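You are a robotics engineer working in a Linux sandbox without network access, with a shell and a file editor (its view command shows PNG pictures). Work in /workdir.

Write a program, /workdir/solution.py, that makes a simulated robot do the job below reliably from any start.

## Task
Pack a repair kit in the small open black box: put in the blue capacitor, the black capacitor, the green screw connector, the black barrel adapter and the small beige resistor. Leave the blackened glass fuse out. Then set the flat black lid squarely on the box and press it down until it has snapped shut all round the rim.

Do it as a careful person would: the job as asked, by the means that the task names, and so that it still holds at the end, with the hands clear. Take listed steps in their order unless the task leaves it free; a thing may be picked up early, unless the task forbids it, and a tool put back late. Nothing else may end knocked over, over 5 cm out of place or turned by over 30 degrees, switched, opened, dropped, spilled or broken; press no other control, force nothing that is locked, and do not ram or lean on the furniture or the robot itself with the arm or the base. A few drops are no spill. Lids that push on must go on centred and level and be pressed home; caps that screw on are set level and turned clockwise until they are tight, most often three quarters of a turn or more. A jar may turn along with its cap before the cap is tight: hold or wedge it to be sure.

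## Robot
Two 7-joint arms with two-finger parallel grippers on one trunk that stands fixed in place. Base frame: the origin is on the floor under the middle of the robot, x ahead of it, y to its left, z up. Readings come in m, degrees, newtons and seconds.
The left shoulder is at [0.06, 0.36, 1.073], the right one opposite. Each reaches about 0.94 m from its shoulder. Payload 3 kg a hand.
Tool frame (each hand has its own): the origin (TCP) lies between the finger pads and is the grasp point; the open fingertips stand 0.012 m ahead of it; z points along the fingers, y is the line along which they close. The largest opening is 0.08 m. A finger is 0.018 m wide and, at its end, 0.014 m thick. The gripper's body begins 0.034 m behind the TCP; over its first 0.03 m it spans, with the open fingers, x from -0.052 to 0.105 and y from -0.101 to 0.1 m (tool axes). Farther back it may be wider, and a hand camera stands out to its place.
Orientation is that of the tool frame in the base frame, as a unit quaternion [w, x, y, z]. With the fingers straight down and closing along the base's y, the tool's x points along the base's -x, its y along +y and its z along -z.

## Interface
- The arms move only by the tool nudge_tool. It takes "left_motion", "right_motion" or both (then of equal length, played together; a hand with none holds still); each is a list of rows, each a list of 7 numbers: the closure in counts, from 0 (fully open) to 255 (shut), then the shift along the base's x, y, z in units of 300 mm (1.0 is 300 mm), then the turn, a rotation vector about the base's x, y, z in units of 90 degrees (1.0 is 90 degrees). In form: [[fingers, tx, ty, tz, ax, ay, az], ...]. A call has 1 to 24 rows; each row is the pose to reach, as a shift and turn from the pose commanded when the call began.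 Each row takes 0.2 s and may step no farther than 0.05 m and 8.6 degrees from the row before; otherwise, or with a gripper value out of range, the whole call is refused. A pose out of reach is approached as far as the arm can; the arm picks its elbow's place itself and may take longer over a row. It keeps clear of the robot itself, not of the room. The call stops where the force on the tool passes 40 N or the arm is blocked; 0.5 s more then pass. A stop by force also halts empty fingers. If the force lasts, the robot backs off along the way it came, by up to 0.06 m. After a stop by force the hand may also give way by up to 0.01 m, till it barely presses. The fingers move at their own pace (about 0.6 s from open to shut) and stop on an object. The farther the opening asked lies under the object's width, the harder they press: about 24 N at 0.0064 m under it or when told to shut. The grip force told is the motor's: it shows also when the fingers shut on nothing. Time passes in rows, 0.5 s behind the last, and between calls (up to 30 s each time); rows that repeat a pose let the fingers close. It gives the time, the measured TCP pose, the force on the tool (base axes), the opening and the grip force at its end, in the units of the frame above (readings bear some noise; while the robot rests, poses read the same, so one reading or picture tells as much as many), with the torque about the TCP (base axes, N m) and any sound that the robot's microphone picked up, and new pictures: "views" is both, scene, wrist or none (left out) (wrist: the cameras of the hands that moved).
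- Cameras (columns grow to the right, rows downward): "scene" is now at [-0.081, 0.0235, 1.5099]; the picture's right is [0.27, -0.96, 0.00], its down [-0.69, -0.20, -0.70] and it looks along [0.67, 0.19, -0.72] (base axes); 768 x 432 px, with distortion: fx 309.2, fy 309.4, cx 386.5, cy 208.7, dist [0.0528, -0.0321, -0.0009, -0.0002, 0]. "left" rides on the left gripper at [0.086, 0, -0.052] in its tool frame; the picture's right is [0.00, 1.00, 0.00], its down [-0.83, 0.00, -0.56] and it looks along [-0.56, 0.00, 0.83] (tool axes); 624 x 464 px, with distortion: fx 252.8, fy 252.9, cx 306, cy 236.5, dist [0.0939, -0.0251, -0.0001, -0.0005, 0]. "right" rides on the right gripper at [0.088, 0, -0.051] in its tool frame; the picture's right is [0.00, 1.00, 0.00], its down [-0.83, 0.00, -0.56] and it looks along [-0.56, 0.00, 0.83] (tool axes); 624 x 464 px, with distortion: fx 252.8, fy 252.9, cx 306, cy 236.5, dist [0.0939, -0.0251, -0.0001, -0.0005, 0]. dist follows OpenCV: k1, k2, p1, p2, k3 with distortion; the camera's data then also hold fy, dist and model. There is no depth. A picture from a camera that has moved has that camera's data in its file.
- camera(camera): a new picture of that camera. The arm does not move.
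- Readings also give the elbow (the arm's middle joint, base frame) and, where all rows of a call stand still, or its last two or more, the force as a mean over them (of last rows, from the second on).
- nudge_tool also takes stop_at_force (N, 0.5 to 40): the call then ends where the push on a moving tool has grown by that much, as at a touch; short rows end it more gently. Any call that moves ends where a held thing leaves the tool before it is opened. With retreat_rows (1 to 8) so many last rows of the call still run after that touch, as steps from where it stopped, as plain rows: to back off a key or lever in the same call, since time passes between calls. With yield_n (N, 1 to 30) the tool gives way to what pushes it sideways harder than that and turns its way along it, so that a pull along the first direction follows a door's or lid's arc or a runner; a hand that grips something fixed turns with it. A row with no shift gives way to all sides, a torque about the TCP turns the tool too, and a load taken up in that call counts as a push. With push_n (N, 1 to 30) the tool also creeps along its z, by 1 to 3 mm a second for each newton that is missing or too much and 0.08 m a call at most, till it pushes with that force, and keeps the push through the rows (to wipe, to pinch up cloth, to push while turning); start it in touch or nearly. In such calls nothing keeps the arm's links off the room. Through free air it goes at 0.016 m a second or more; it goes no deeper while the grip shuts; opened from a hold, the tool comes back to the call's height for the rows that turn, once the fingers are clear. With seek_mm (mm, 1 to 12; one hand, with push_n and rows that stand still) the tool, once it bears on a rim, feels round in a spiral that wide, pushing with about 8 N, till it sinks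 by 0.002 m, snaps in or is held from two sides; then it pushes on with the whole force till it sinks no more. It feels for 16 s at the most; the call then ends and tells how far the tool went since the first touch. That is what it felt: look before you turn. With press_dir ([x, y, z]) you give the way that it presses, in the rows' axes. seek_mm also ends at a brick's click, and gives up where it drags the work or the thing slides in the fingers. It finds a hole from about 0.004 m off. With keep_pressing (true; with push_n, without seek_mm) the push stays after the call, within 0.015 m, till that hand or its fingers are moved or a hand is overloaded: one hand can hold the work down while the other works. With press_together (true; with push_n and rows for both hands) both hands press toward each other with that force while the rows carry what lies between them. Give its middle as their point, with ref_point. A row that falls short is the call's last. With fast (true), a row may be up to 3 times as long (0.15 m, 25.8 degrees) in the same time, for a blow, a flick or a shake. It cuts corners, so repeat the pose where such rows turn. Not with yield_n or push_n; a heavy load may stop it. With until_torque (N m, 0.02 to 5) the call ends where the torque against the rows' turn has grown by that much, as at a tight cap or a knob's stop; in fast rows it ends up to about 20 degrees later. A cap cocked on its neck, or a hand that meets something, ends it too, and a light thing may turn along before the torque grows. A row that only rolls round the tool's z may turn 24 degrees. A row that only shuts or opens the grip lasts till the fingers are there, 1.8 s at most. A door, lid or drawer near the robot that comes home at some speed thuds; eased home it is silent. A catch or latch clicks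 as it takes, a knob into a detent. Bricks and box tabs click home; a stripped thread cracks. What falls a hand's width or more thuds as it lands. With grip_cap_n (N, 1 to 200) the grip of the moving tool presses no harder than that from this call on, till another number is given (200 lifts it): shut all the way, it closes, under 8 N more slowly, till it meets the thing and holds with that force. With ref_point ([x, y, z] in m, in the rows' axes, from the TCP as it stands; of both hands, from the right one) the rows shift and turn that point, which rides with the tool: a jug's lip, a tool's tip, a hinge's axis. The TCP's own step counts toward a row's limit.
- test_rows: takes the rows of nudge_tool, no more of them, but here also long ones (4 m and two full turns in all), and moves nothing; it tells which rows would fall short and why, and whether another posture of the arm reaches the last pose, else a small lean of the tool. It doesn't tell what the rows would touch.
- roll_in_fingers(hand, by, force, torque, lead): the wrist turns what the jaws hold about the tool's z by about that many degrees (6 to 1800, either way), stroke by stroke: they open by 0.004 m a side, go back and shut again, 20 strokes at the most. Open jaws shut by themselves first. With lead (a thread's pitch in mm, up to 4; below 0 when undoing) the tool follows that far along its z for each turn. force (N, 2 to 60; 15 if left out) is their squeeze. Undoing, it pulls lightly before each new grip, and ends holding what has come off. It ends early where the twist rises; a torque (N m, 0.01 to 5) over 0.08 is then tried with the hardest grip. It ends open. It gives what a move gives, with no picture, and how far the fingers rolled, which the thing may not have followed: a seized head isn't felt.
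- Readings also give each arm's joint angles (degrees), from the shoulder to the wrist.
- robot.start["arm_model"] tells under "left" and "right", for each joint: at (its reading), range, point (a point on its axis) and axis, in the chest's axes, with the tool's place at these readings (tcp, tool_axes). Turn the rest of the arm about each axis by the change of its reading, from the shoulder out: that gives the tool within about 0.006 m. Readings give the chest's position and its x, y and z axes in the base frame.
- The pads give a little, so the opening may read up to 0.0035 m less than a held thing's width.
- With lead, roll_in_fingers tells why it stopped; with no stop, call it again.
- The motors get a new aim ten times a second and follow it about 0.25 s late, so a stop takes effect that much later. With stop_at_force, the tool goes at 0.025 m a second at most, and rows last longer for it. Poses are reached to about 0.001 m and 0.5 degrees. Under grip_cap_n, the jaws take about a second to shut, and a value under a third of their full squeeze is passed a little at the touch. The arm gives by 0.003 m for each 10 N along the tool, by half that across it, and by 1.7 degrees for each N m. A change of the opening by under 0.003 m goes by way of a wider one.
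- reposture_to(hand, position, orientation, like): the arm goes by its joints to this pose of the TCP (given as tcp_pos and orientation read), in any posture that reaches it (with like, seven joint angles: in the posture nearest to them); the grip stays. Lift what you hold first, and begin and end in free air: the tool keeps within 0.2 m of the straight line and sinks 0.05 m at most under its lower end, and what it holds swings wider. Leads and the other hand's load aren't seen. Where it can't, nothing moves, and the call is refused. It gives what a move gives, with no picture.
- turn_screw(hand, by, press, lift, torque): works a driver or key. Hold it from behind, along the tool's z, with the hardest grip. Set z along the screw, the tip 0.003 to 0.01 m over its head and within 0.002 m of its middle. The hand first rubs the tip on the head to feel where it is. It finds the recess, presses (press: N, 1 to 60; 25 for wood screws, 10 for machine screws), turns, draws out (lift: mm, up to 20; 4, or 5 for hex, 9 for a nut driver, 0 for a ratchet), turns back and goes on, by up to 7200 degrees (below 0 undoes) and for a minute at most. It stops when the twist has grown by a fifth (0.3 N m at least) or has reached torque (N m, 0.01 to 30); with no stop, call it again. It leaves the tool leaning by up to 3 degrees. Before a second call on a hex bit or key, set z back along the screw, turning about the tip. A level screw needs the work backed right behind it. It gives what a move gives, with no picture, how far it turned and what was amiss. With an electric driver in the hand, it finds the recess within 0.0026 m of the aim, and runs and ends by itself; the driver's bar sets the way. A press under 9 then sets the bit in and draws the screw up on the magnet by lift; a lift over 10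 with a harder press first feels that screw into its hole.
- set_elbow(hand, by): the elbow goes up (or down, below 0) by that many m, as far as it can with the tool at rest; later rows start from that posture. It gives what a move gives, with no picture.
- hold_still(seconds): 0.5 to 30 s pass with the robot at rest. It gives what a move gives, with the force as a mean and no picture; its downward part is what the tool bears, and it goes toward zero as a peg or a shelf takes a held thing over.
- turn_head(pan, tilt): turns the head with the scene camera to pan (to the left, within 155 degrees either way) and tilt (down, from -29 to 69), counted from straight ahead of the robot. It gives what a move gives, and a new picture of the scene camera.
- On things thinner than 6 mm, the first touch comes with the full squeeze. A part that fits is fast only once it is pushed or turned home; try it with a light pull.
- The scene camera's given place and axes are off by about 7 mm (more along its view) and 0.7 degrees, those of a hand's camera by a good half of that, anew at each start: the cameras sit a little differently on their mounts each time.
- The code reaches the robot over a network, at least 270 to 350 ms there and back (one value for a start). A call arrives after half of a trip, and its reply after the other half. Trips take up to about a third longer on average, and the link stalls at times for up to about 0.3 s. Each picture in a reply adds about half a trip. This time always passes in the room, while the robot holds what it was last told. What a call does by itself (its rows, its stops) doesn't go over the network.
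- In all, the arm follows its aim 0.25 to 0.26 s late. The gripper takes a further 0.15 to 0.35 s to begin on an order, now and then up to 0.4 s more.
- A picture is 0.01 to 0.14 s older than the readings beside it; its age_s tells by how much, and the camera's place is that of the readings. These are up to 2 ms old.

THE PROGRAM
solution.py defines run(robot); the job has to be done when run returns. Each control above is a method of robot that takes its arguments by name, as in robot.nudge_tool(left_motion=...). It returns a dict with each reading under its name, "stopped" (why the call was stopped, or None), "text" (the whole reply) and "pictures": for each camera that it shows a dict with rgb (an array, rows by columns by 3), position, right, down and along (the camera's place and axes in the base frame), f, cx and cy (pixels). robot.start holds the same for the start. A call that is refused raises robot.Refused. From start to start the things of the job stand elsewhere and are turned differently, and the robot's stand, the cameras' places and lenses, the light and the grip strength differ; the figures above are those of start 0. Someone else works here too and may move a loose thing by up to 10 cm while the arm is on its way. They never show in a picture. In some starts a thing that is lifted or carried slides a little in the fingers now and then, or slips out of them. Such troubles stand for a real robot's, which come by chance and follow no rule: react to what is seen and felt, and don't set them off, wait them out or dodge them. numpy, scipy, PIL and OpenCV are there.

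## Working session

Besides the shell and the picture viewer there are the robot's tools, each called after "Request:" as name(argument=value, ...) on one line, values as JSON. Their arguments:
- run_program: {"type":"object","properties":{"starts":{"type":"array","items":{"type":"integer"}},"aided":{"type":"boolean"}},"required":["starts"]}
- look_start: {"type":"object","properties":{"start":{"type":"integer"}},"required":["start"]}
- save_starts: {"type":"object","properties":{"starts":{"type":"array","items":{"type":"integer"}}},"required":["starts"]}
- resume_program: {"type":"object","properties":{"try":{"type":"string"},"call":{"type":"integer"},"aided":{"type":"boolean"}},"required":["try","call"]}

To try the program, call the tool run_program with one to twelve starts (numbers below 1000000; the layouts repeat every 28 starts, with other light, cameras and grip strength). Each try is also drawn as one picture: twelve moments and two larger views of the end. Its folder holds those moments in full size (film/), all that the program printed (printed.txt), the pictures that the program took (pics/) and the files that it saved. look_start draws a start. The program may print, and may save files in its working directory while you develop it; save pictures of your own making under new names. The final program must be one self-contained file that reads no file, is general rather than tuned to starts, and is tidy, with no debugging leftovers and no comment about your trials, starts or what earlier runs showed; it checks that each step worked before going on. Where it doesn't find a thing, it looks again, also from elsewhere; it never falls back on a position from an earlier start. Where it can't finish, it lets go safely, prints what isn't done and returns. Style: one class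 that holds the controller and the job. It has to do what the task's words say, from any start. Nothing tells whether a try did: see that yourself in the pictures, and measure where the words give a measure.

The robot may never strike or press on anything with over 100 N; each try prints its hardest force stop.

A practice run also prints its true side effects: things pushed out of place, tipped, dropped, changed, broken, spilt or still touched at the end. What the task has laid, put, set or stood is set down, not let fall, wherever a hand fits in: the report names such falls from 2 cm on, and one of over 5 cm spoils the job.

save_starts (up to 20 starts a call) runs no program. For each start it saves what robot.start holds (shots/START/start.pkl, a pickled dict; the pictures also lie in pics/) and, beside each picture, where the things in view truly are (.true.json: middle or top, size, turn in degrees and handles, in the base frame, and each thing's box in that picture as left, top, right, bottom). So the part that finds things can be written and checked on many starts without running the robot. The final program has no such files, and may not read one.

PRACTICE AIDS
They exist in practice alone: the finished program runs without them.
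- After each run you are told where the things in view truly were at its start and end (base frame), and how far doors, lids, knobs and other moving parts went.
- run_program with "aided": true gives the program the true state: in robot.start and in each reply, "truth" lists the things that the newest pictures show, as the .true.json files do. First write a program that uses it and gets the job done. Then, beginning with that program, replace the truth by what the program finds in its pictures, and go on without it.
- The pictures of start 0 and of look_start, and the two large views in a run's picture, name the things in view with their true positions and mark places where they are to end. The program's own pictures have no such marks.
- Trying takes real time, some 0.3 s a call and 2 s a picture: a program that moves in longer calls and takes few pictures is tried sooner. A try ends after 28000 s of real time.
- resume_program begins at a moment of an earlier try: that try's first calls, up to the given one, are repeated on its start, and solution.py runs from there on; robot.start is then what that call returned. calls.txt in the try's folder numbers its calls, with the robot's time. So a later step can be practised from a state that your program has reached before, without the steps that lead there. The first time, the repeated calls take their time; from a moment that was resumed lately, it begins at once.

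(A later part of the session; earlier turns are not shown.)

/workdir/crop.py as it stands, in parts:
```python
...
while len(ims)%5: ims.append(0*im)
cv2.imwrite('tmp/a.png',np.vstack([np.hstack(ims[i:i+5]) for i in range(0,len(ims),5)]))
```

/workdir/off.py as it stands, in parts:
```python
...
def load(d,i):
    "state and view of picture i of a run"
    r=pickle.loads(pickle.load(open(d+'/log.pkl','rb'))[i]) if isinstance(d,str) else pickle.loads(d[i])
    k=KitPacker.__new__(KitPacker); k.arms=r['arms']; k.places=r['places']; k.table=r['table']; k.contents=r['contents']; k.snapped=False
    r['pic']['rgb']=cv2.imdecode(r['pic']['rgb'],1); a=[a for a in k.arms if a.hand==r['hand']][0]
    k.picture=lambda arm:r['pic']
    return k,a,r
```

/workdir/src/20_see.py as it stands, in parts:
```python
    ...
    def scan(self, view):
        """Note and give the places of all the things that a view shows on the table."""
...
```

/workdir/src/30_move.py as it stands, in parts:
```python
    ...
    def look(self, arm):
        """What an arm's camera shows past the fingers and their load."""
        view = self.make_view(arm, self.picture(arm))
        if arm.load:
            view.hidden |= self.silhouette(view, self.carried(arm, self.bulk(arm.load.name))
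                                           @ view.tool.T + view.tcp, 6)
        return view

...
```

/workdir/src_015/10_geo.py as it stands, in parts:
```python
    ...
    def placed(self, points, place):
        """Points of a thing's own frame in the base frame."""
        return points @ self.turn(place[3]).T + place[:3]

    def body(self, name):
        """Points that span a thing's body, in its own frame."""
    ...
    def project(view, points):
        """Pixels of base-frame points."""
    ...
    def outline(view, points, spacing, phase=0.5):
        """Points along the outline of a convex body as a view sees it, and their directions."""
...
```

View /workdir/runs/016_start1/film.png

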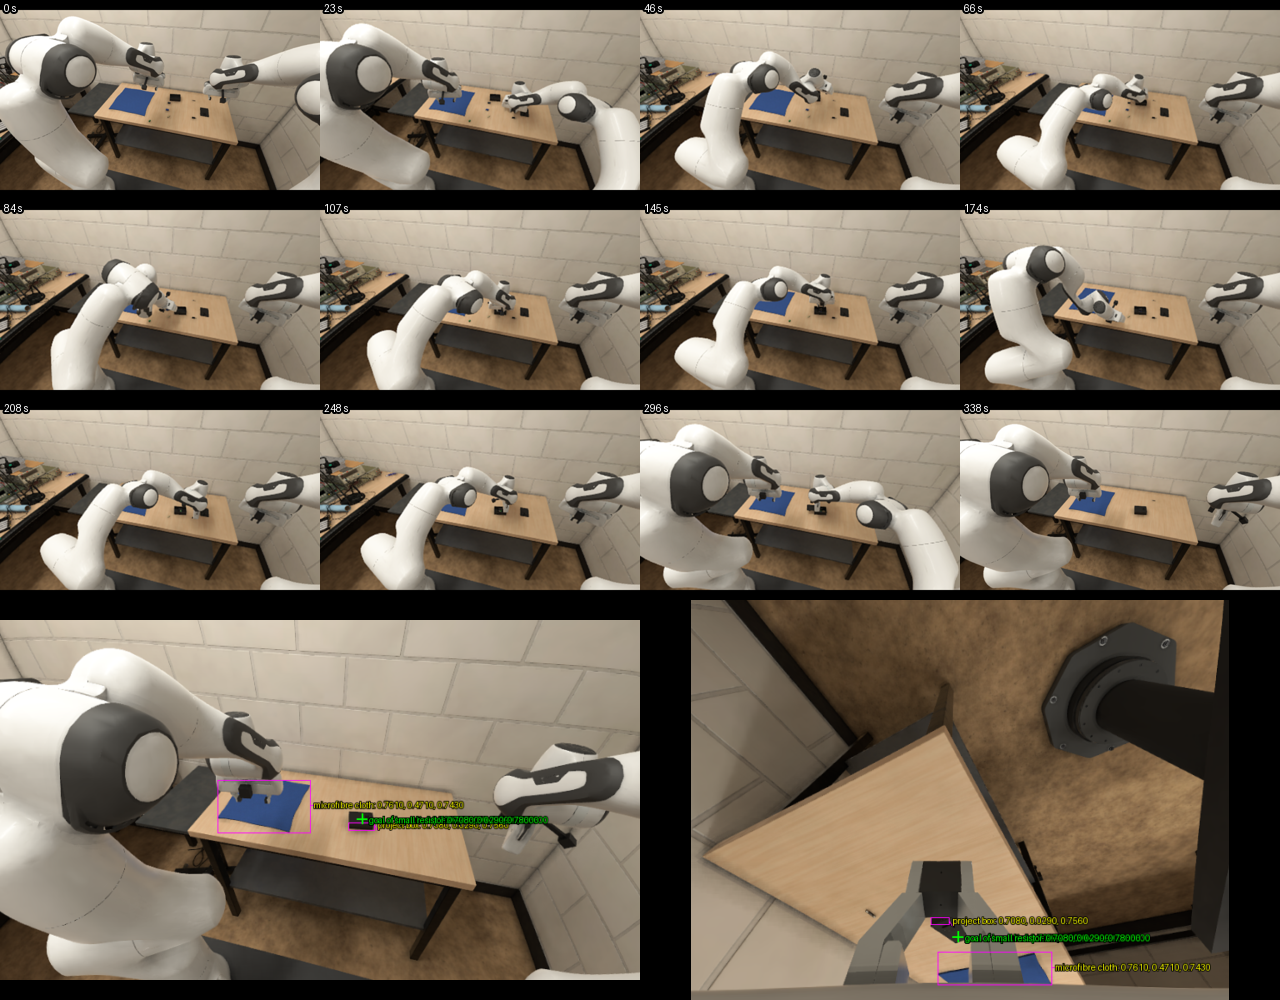

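```bash
cd /workdir; cut -c1-170 runs/016_start1/trace.txt | tail -n +14; echo; grep -v scan runs/017_start24/trace.txt | cut -c1-170
```

```text
52 release left None [0.8494, 0.1399, 0.7984, -172.2871, 24.0682, -0.1144]
56   scan 7 box:e0.4,-1.5,0.3 fuse:e1.7,-7.7,0.0 black:e0.6,-0.1,0.0
59   scan 8 box:e0.6,-1.1,0.4 lid:e1.0,-3.0,0.0 fuse:e1.3,-6.3,0.0
59 grasp box left [0.8145, 0.0818, 0.772, 188.4381, 12.0, 0.0] skew 0 open 0.018 w 0.0025
62   scan 9 box:e0.4,-2.0,0.2 black:e-0.1,-0.7,0.0
67 took box 0.0026 [0.2446, 0.1973, -0.1]
75   call [] stopped in row 7 (left hand): the force  3 [0.7006, 0.0787, 0.7719, -171.5989, 11.9811, -0.1565] [0.7, 0.4, 0.0] 0.0026
75 release left box [0.7006, 0.0787, 0.7719, -171.5989, 11.9811, -0.1565]
80   scan 10 box:e0.8,-1.9,0.5 lid:e1.1,-2.0,-0.1 resis:e-0.3,-0.3,0.0 barre:e0.9,3.2,0.0 black:e1.5,-1.4,0.0
83   scan 11 box:e1.0,-1.8,0.4 blue :e1.0,-0.7,0.0 resis:e0.6,-1.4,3.0 black:e1.9,-1.7,0.0
83 grasp blue capacitor left [0.701, 0.1363, 0.7558, 180.0, 0.0, 0.0] skew 0 open 0.036 w 0.025
86   scan 12 box:e0.8,-3.0,0.4 blue :e0.3,-0.5,0.0 black:e1.6,-1.6,0.0
92 took blue capacitor 0.0245 [-0.8322, -0.2306, -0.85]
92 slot [-3.0, 18.0, 18.9525, 270.0]
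101   scan 13 box:e1.3,-0.5,0.5 resis:e-0.7,1.8,0.0 barre:e0.9,3.2,0.0
109 release left blue capacitor [0.6904, 0.0246, 0.7581, 8.2601, -0.3678, 0.3183]
120   scan 14 black:e1.4,-1.5,0.0
120 grasp black capacitor left [0.7914, 0.1365, 0.7558, 180.0, 0.0, 0.0] skew 0 open 0.036 w 0.025
124   scan 15 black:e0.5,-1.7,0.0
130 took black capacitor 0.0242 [0.1018, 0.1091, 0.35]
130 slot [-3.0, -18.0, 20.1736, 90.0]
134   scan 16 box:e-0.8,-1.7,0.4
141   call [] stopped in row 5 (left hand): the force  3 [0.725, 0.0289, 0.7598, -171.6246, 0.0167, -0.2286] [0.6, 0.8, -0.4] 0.0242
141 release left black capacitor [0.725, 0.0289, 0.7598, -171.6246, 0.0167, -0.2286]
148   scan 17 screw:e1.1,-1.2,3.0 resis:e2.5,-3.4,0.0
148 grasp screw connector left [0.5501, 0.2488, 0.7535, 165.0, 0.0, 0.0] skew 0 open 0.021 w 0.01
153   scan 18 screw:e0.9,-1.4,3.0
159 took screw connector 0.0094 [-0.3236, -0.3849, -0.2]
159 slot [-4.5, 0.0, 17.3222, 90.0]
164   call [] stopped in row 10 (left hand): the held  None [0.6188, 0.1495, 0.7966, -184.4723, -0.2067, 0.5816] [-0.1, -0.3, -0.2] 0.0
164 RECOVER
164 release left None [0.6188, 0.1495, 0.7966, -184.4723, -0.2067, 0.5816]
167   scan 19 box:e1.0,-0.8,0.4 lid:e1.2,-1.6,-0.1 resis:e0.3,-0.6,0.0 barre:e0.6,3.7,0.0
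171   scan 20 screw:e0.3,-0.9,2.0 resis:e1.5,-2.0,3.0
173   scan 21 screw:e1.1,-1.5,2.0 resis:e2.4,-3.0,0.0
173 grasp screw connector left [0.5801, 0.2055, 0.7535, 180.0, 0.0, 0.0] skew 0 open 0.021 w 0.01
177   scan 22 screw:e0.4,-1.7,2.0 resis:e1.3,-2.2,0.0
183 took screw connector 0.0096 [0.1568, 1.0833, 0.2]
183 slot [-4.5, 0.0, 17.7545, 90.0]
189   scan 23 box:e-0.4,-1.1,0.3
196   call [] stopped in row 6 (left hand): the force  3 [0.708, 0.0245, 0.7577, -171.6245, -0.343, -0.0251] [-0.8, 0.0, -0.1] 0.0096
196 release left screw connector [0.708, 0.0245, 0.7577, -171.6245, -0.343, -0.0251]
202   scan 24 box:e1.6,1.1,0.6 lid:e1.6,-2.1,-0.0 barre:e1.1,3.6,0.0
202 grasp barrel adapter left [0.6611, -0.0844, 0.7544, 270.0, 0.0, 0.0] skew 0 open 0.0237 w 0.0127
208   scan 25 box:e3.0,0.6,0.4 lid:e1.7,-0.9,-0.1 barre:e1.3,4.6,0.0
214 took barrel adapter 0.0118 [-0.4542, -0.4858, 0.15]
214 slot [21.0, 0.0, 18.5692, 180.0]
219   scan 26 box:e1.5,-1.7,0.4 resis:e0.3,-0.1,0.0
224   call [] stopped in row 11 (left hand): the force 4 [0.7064, 0.0484, 0.7712, -81.4017, 0.099, -0.2364] [0.2, -0.7, 0.5] 0.0118
224 release left barrel adapter [0.7064, 0.0484, 0.7712, -81.4017, 0.099, -0.2364]
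231   scan 27 box:e2.5,-2.2,0.3 resis:e1.0,-1.0,3.0
231 grasp resistor left [0.63, 0.112, 0.7535, 153.0, 0.0, 0.0] skew 0 open 0.02 w 0.009
235   scan 28 box:e1.5,-1.6,0.3 resis:e1.0,-1.3,0.0
241 took resistor 0.0084 [-0.5373, 1.1498, 0.1]
241 slot [-28.5, 0.0, 17.6274, 180.0]
248   scan 29 box:e1.6,-0.3,0.3
255 release left resistor [0.7109, 0.0015, 0.7573, -81.4884, -0.024, 0.3231]
263   scan 30 box:e1.6,-1.5,-0.4 lid:e1.4,-2.0,-0.1
271   scan 31 lid:e0.1,-1.2,0.1 box:e-0.4,1.3,-0.4 fuse:e1.0,4.3,0.0
271 grasp lid right [0.7251, -0.1712, 0.757, 0.0664, 0.0, 0.0] skew 0 open 0.035 w 0.023
280   scan 32 lid:e-0.4,-0.3,0.1
286   call [] stopped in row 8 (right hand): the force 3 [0.7246, -0.1705, 0.7564, -0.2287, 0.2296, 0.2287] [0.6, -0.4, 1.1] 0.0349
289 took lid 0.0232 [-0.1771, -0.4505, 0.3]
292 lid in hand [-1.3725, 0.1968, -0.0056] [0.0365, 0.5172, -0.087]
292 seat [0.7097, 0.005, 0.7901, 98.2629, -0.4018, 0.2657]
296   scan 34 box:e-0.2,-1.6,-0.4
296 seat [0.71, 0.002, 0.7901, 98.2628, -0.4018, 0.2657]
307   call [] stopped in row 11 (right hand): the forc 3 [0.7096, 0.0025, 0.793, 98.1875, -0.5829, 0.2019] [0.1, -0.1, 0.1] 0.0232
312   call ['heard: snap'] None 24 [0.7108, 0.0031, 0.7901, 98.1886, -0.1616, -0.0116] [-5.0, -1.0, 16.2] 0.0232
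312 release right lid [0.7108, 0.0031, 0.7901, 98.1886, -0.1616, -0.0116]
323   call [] stopped in row 14 (right hand): the forc 16 [0.7176, 0.0632, 0.7896, 98.1886, 0.075, 0.0866] [1.3, -0.6, 1.9] 0.0
331   call [] stopped in row 13 (right hand): the forc 16 [0.6862, 0.0583, 0.7895, 98.1885, 0.0116, -0.1616] [-0.1, -0.2, 1.3] 0.0

13 calib right True [0.2511, -2.5118, -1.3393]
24   call [] stopped in row 5 (right hand): the force 3 [0.6917, -0.1387, 0.7524, 169.4452, -0.0211, -0.2282] [-0.4, -0.8, -0.9] 0.0204
28   call [] stopped in row 8 (right hand): the force 2.5 [0.6921, -0.1391, 0.7523, 169.4452, -0.0211, -0.2282] [0.0, -0.3, 0.0] 0.0204
28 table 0.7504 0.74
47 calib left True [-0.5488, -0.7875, -3.1246]
56 grasp blue capacitor left [0.7485, 0.1878, 0.7558, 180.0, 0.0, 0.0] skew 0 open 0.036 w 0.025
66 took blue capacitor 0.0246 [0.1523, -0.7986, -0.15]
66 slot [-3.0, 18.0, 19.6524, 270.0]
79   call [] stopped in row 6 (left hand): the force  3 [0.6029, -0.0427, 0.7593, -55.0259, 0.2075, 0.1503] [-0.7, 0.0, -0.5] 0.0246
79 release left blue capacitor [0.6029, -0.0427, 0.7593, -55.0259, 0.2075, 0.1503]
87 grasp black capacitor left [0.8377, 0.1879, 0.7574, 180.0, 12.0, 0.0] skew 0 open 0.036 w 0.025
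97 took black capacitor 0.0243 [0.3057, -0.3131, -0.359]
97 slot [-3.0, -18.0, 20.8501, 270.0]
110   call [] stopped in row 5 (left hand): the force  3 [0.6233, -0.0705, 0.7612, -54.924, 0.1586, 0.3051] [0.1, 0.1, 0.7] 0.0243
110 release left black capacitor [0.6233, -0.0705, 0.7612, -54.924, 0.1586, 0.3051]
118 grasp screw connector left [0.5928, 0.267, 0.7535, 300.0, 0.0, 0.0] skew 0 open 0.021 w 0.01
131 took screw connector 0.0093 [-0.0402, 0.2194, 0.1]
131 slot [-4.5, -2.0, 17.6385, 270.0]
144 release left screw connector [0.6137, -0.0595, 0.7574, -55.181, 0.1501, -0.2078]
153 grasp barrel adapter left [0.7091, -0.0324, 0.7544, 270.0, 0.0, 0.0] skew 0 open 0.0237 w 0.0127
164 took barrel adapter 0.0121 [0.1454, -0.0896, -0.35]
164 slot [21.0, 0.0, 18.0374, 180.0]
173   call [] stopped in row 10 (left hand): the force 4 [0.6289, -0.0429, 0.7716, -145.449, 0.2188, 0.0681] [0.1, 0.4, -0.2] 0.0121
173 release left barrel adapter [0.6289, -0.0429, 0.7716, -145.449, 0.2188, 0.0681]
181 grasp resistor left [0.9383, 0.2512, 0.7563, 168.0, 45.0, 0.0] skew 36 open 0.0312 w 0.009
190 took resistor 0.0081 [0.4899, -0.392, -1.2492]
190 slot [-27.0, 0.0, 29.7012, 180.0]
206   call [] stopped in row 12 (left hand): the force 4 [0.5929, -0.0683, 0.7744, -145.0869, -0.1093, -0.0344] [-0.9, -0.4, 1.1] 0.0081
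206 release left resistor [0.5929, -0.0683, 0.7744, -145.0869, -0.1093, -0.0344]
221 grasp lid right [0.7749, -0.1182, 0.757, -0.1802, 0.0, 0.0] skew 0 open 0.035 w 0.023
236   call [] stopped in row 9 (right hand): the force 3 [0.7752, -0.1172, 0.7563, -0.1139, -0.344, -0.2288] [-0.4, 0.3, 1.6] 0.0353
238 took lid 0.0234 [-0.0481, 1.1017, 0.5]
241 lid in hand [-0.6706, -0.204, 0.0409] [0.0196, 0.3808, 0.6444]
241 seat [0.5931, -0.0676, 0.7904, 35.6124, -0.7211, -0.3299]
244 seat [0.5938, -0.0685, 0.7904, 35.5191, -0.7211, -0.3299]
251   call [] stopped in row 10 (right hand): the forc 3 [0.5932, -0.0682, 0.7917, 35.5319, -0.6592, -0.5723] [0.7, -0.4, -0.1] 0.0232
256   call ['heard: snap'] None 24 [0.5948, -0.0674, 0.79, 35.3914, -1.096, -0.7104] [-4.0, -2.1, 22.0] 0.0232
256 release right lid [0.5948, -0.0674, 0.79, 35.3914, -1.096, -0.7104]
266   call [] stopped in row 14 (right hand): the forc 16 [0.6509, -0.0479, 0.7895, 35.3846, -0.1091, -0.0348] [-0.7, -0.7, 1.2] 0.0
274   call [] stopped in row 13 (right hand): the forc 16 [0.633, -0.0213, 0.7895, 35.3846, 0.0348, -0.1091] [0.1, -0.7, 0.8] 0.0
```

```bash
cd /workdir; grep -n "scan\|slot" runs/017_start24/trace.txt | cut -c1-170; python3 - <<'E'
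from off import *
L=pickle.load(open('runs/017_start24/log.pkl','rb')); ims=[]
for i in (7,10,13,16,19,20,23):
    k,a,r=load(L,i); v=k.look(a); f=k.scan(v); im=r['pic']['rgb'][...,::-1].copy(); im=(255*(im/255.)**0.7).astype(np.uint8)
    im[v.hidden]=im[v.hidden]*0.7+[50,0,0]
    if 'box' in k.places:
        for p in k.project(v,k.outline(v,k.placed(k.body('box'),k.places['box']),0.004)[0]): cv2.circle(im,tuple(np.int32(np.round(p))),1,(0,255,255),-1)
    cv2.putText(im,str(i),(2,14),0,0.5,(0,255,255)); ims.append(im)
ims.append(0*im);ims.append(0*im)
cv2.imwrite('tmp/a.png',np.vstack([np.hstack(ims[i:i+3]) for i in (0,3,6)]))
E
```

```text
5:28   scan 2 lid:e0.7,2.5,-0.2 box:e0.1,3.7,-1.0 blue :e1.5,8.8,0.0 barre:e0.9,9.8,0.0 black:e2.6,6.7,0.0 fuse:e-130.8,-299.6,-87.0
6:28   scan 2 lid:e-0.0,2.3,-0.2 box:e-1.6,1.4,0.1 blue :e0.6,6.0,3.0 black:e1.2,4.2,0.0 fuse:e0.7,4.7,0.0 barre:e0.3,7.8,3.0
8:47   scan 4 lid:e-2.6,3.5,-0.0 box:e-1.0,3.3,0.1 blue :e-1.2,2.6,0.0 screw:e-3.0,4.2,3.0 resis:e-0.0,1.4,5.0 fuse:e-3.2,-2.0,0.0 barre:e-1.7,7.6,0.0 black:e-1.2,1.7,0.0
9:47   scan 4 lid:e-1.7,1.5,-0.1 box:e-3.9,-0.4,-0.1 resis:e0.3,2.7,-1.0 fuse:e-2.0,-2.6,0.0 black:e-0.6,0.7,0.0 barre:e-1.3,6.9,0.0
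10:52   scan 5 box:e-1.0,0.5,-0.2 lid:e-0.7,0.1,-0.4 barre:e-0.3,5.8,0.0
11:56   scan 6 blue :e-1.5,0.8,0.0 black:e-1.2,-0.1,0.0
13:59   scan 7 blue :e-1.7,0.6,0.0 black:e-1.2,-1.1,0.0
15:66 slot [-3.0, 18.0, 19.6524, 270.0]
16:72   scan 8 box:e0.6,-2.1,-0.2 lid:e-0.6,-2.8,-0.1
19:87   scan 9 resis:e-0.1,0.4,5.0 black:e-1.1,-0.1,0.0
21:90   scan 10 black:e-1.6,-0.4,0.0
23:97 slot [-3.0, -18.0, 20.8501, 270.0]
24:104   scan 11 box:e0.5,-1.3,-0.2 lid:e1.1,-2.5,-0.2 barre:e1.0,4.1,0.0
27:118   scan 12 screw:e-1.2,-0.0,3.0
29:125   scan 13 screw:e-0.2,-0.6,3.0 fuse:556,241,90
31:131 slot [-4.5, -2.0, 17.6385, 270.0]
32:138   scan 14 lid:e2.0,-3.2,-0.2 box:e0.8,-1.9,-0.2
34:153   scan 15 lid:e-0.9,0.4,-0.4 box:e-2.0,-0.4,-0.2 barre:e-0.9,5.6,0.0
36:158   scan 16 box:e-2.6,-1.8,-0.1 lid:e-0.9,-2.5,0.1 barre:e-0.7,4.3,0.0
38:164 slot [21.0, 0.0, 18.0374, 180.0]
39:168   scan 17 box:e-3.0,-1.6,-0.4
42:181   scan 18 resis:e-1.1,-0.1,2.0
44:183   scan 19 resis:e-0.9,0.3,-1.0
46:190 slot [-27.0, 0.0, 29.7012, 180.0]
47:200   scan 20 box:e-0.7,-0.6,-0.3
50:212   scan 21 box:e-0.7,0.2,-0.1 lid:e-0.5,0.1,-0.4
51:221   scan 22 lid:e-0.1,1.7,-0.2 fuse:e1.5,6.3,0.0
53:229   scan 23 lid:e0.4,-0.5,-0.2
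58:244   scan 25 box:e-0.0,-0.7,-0.2
```

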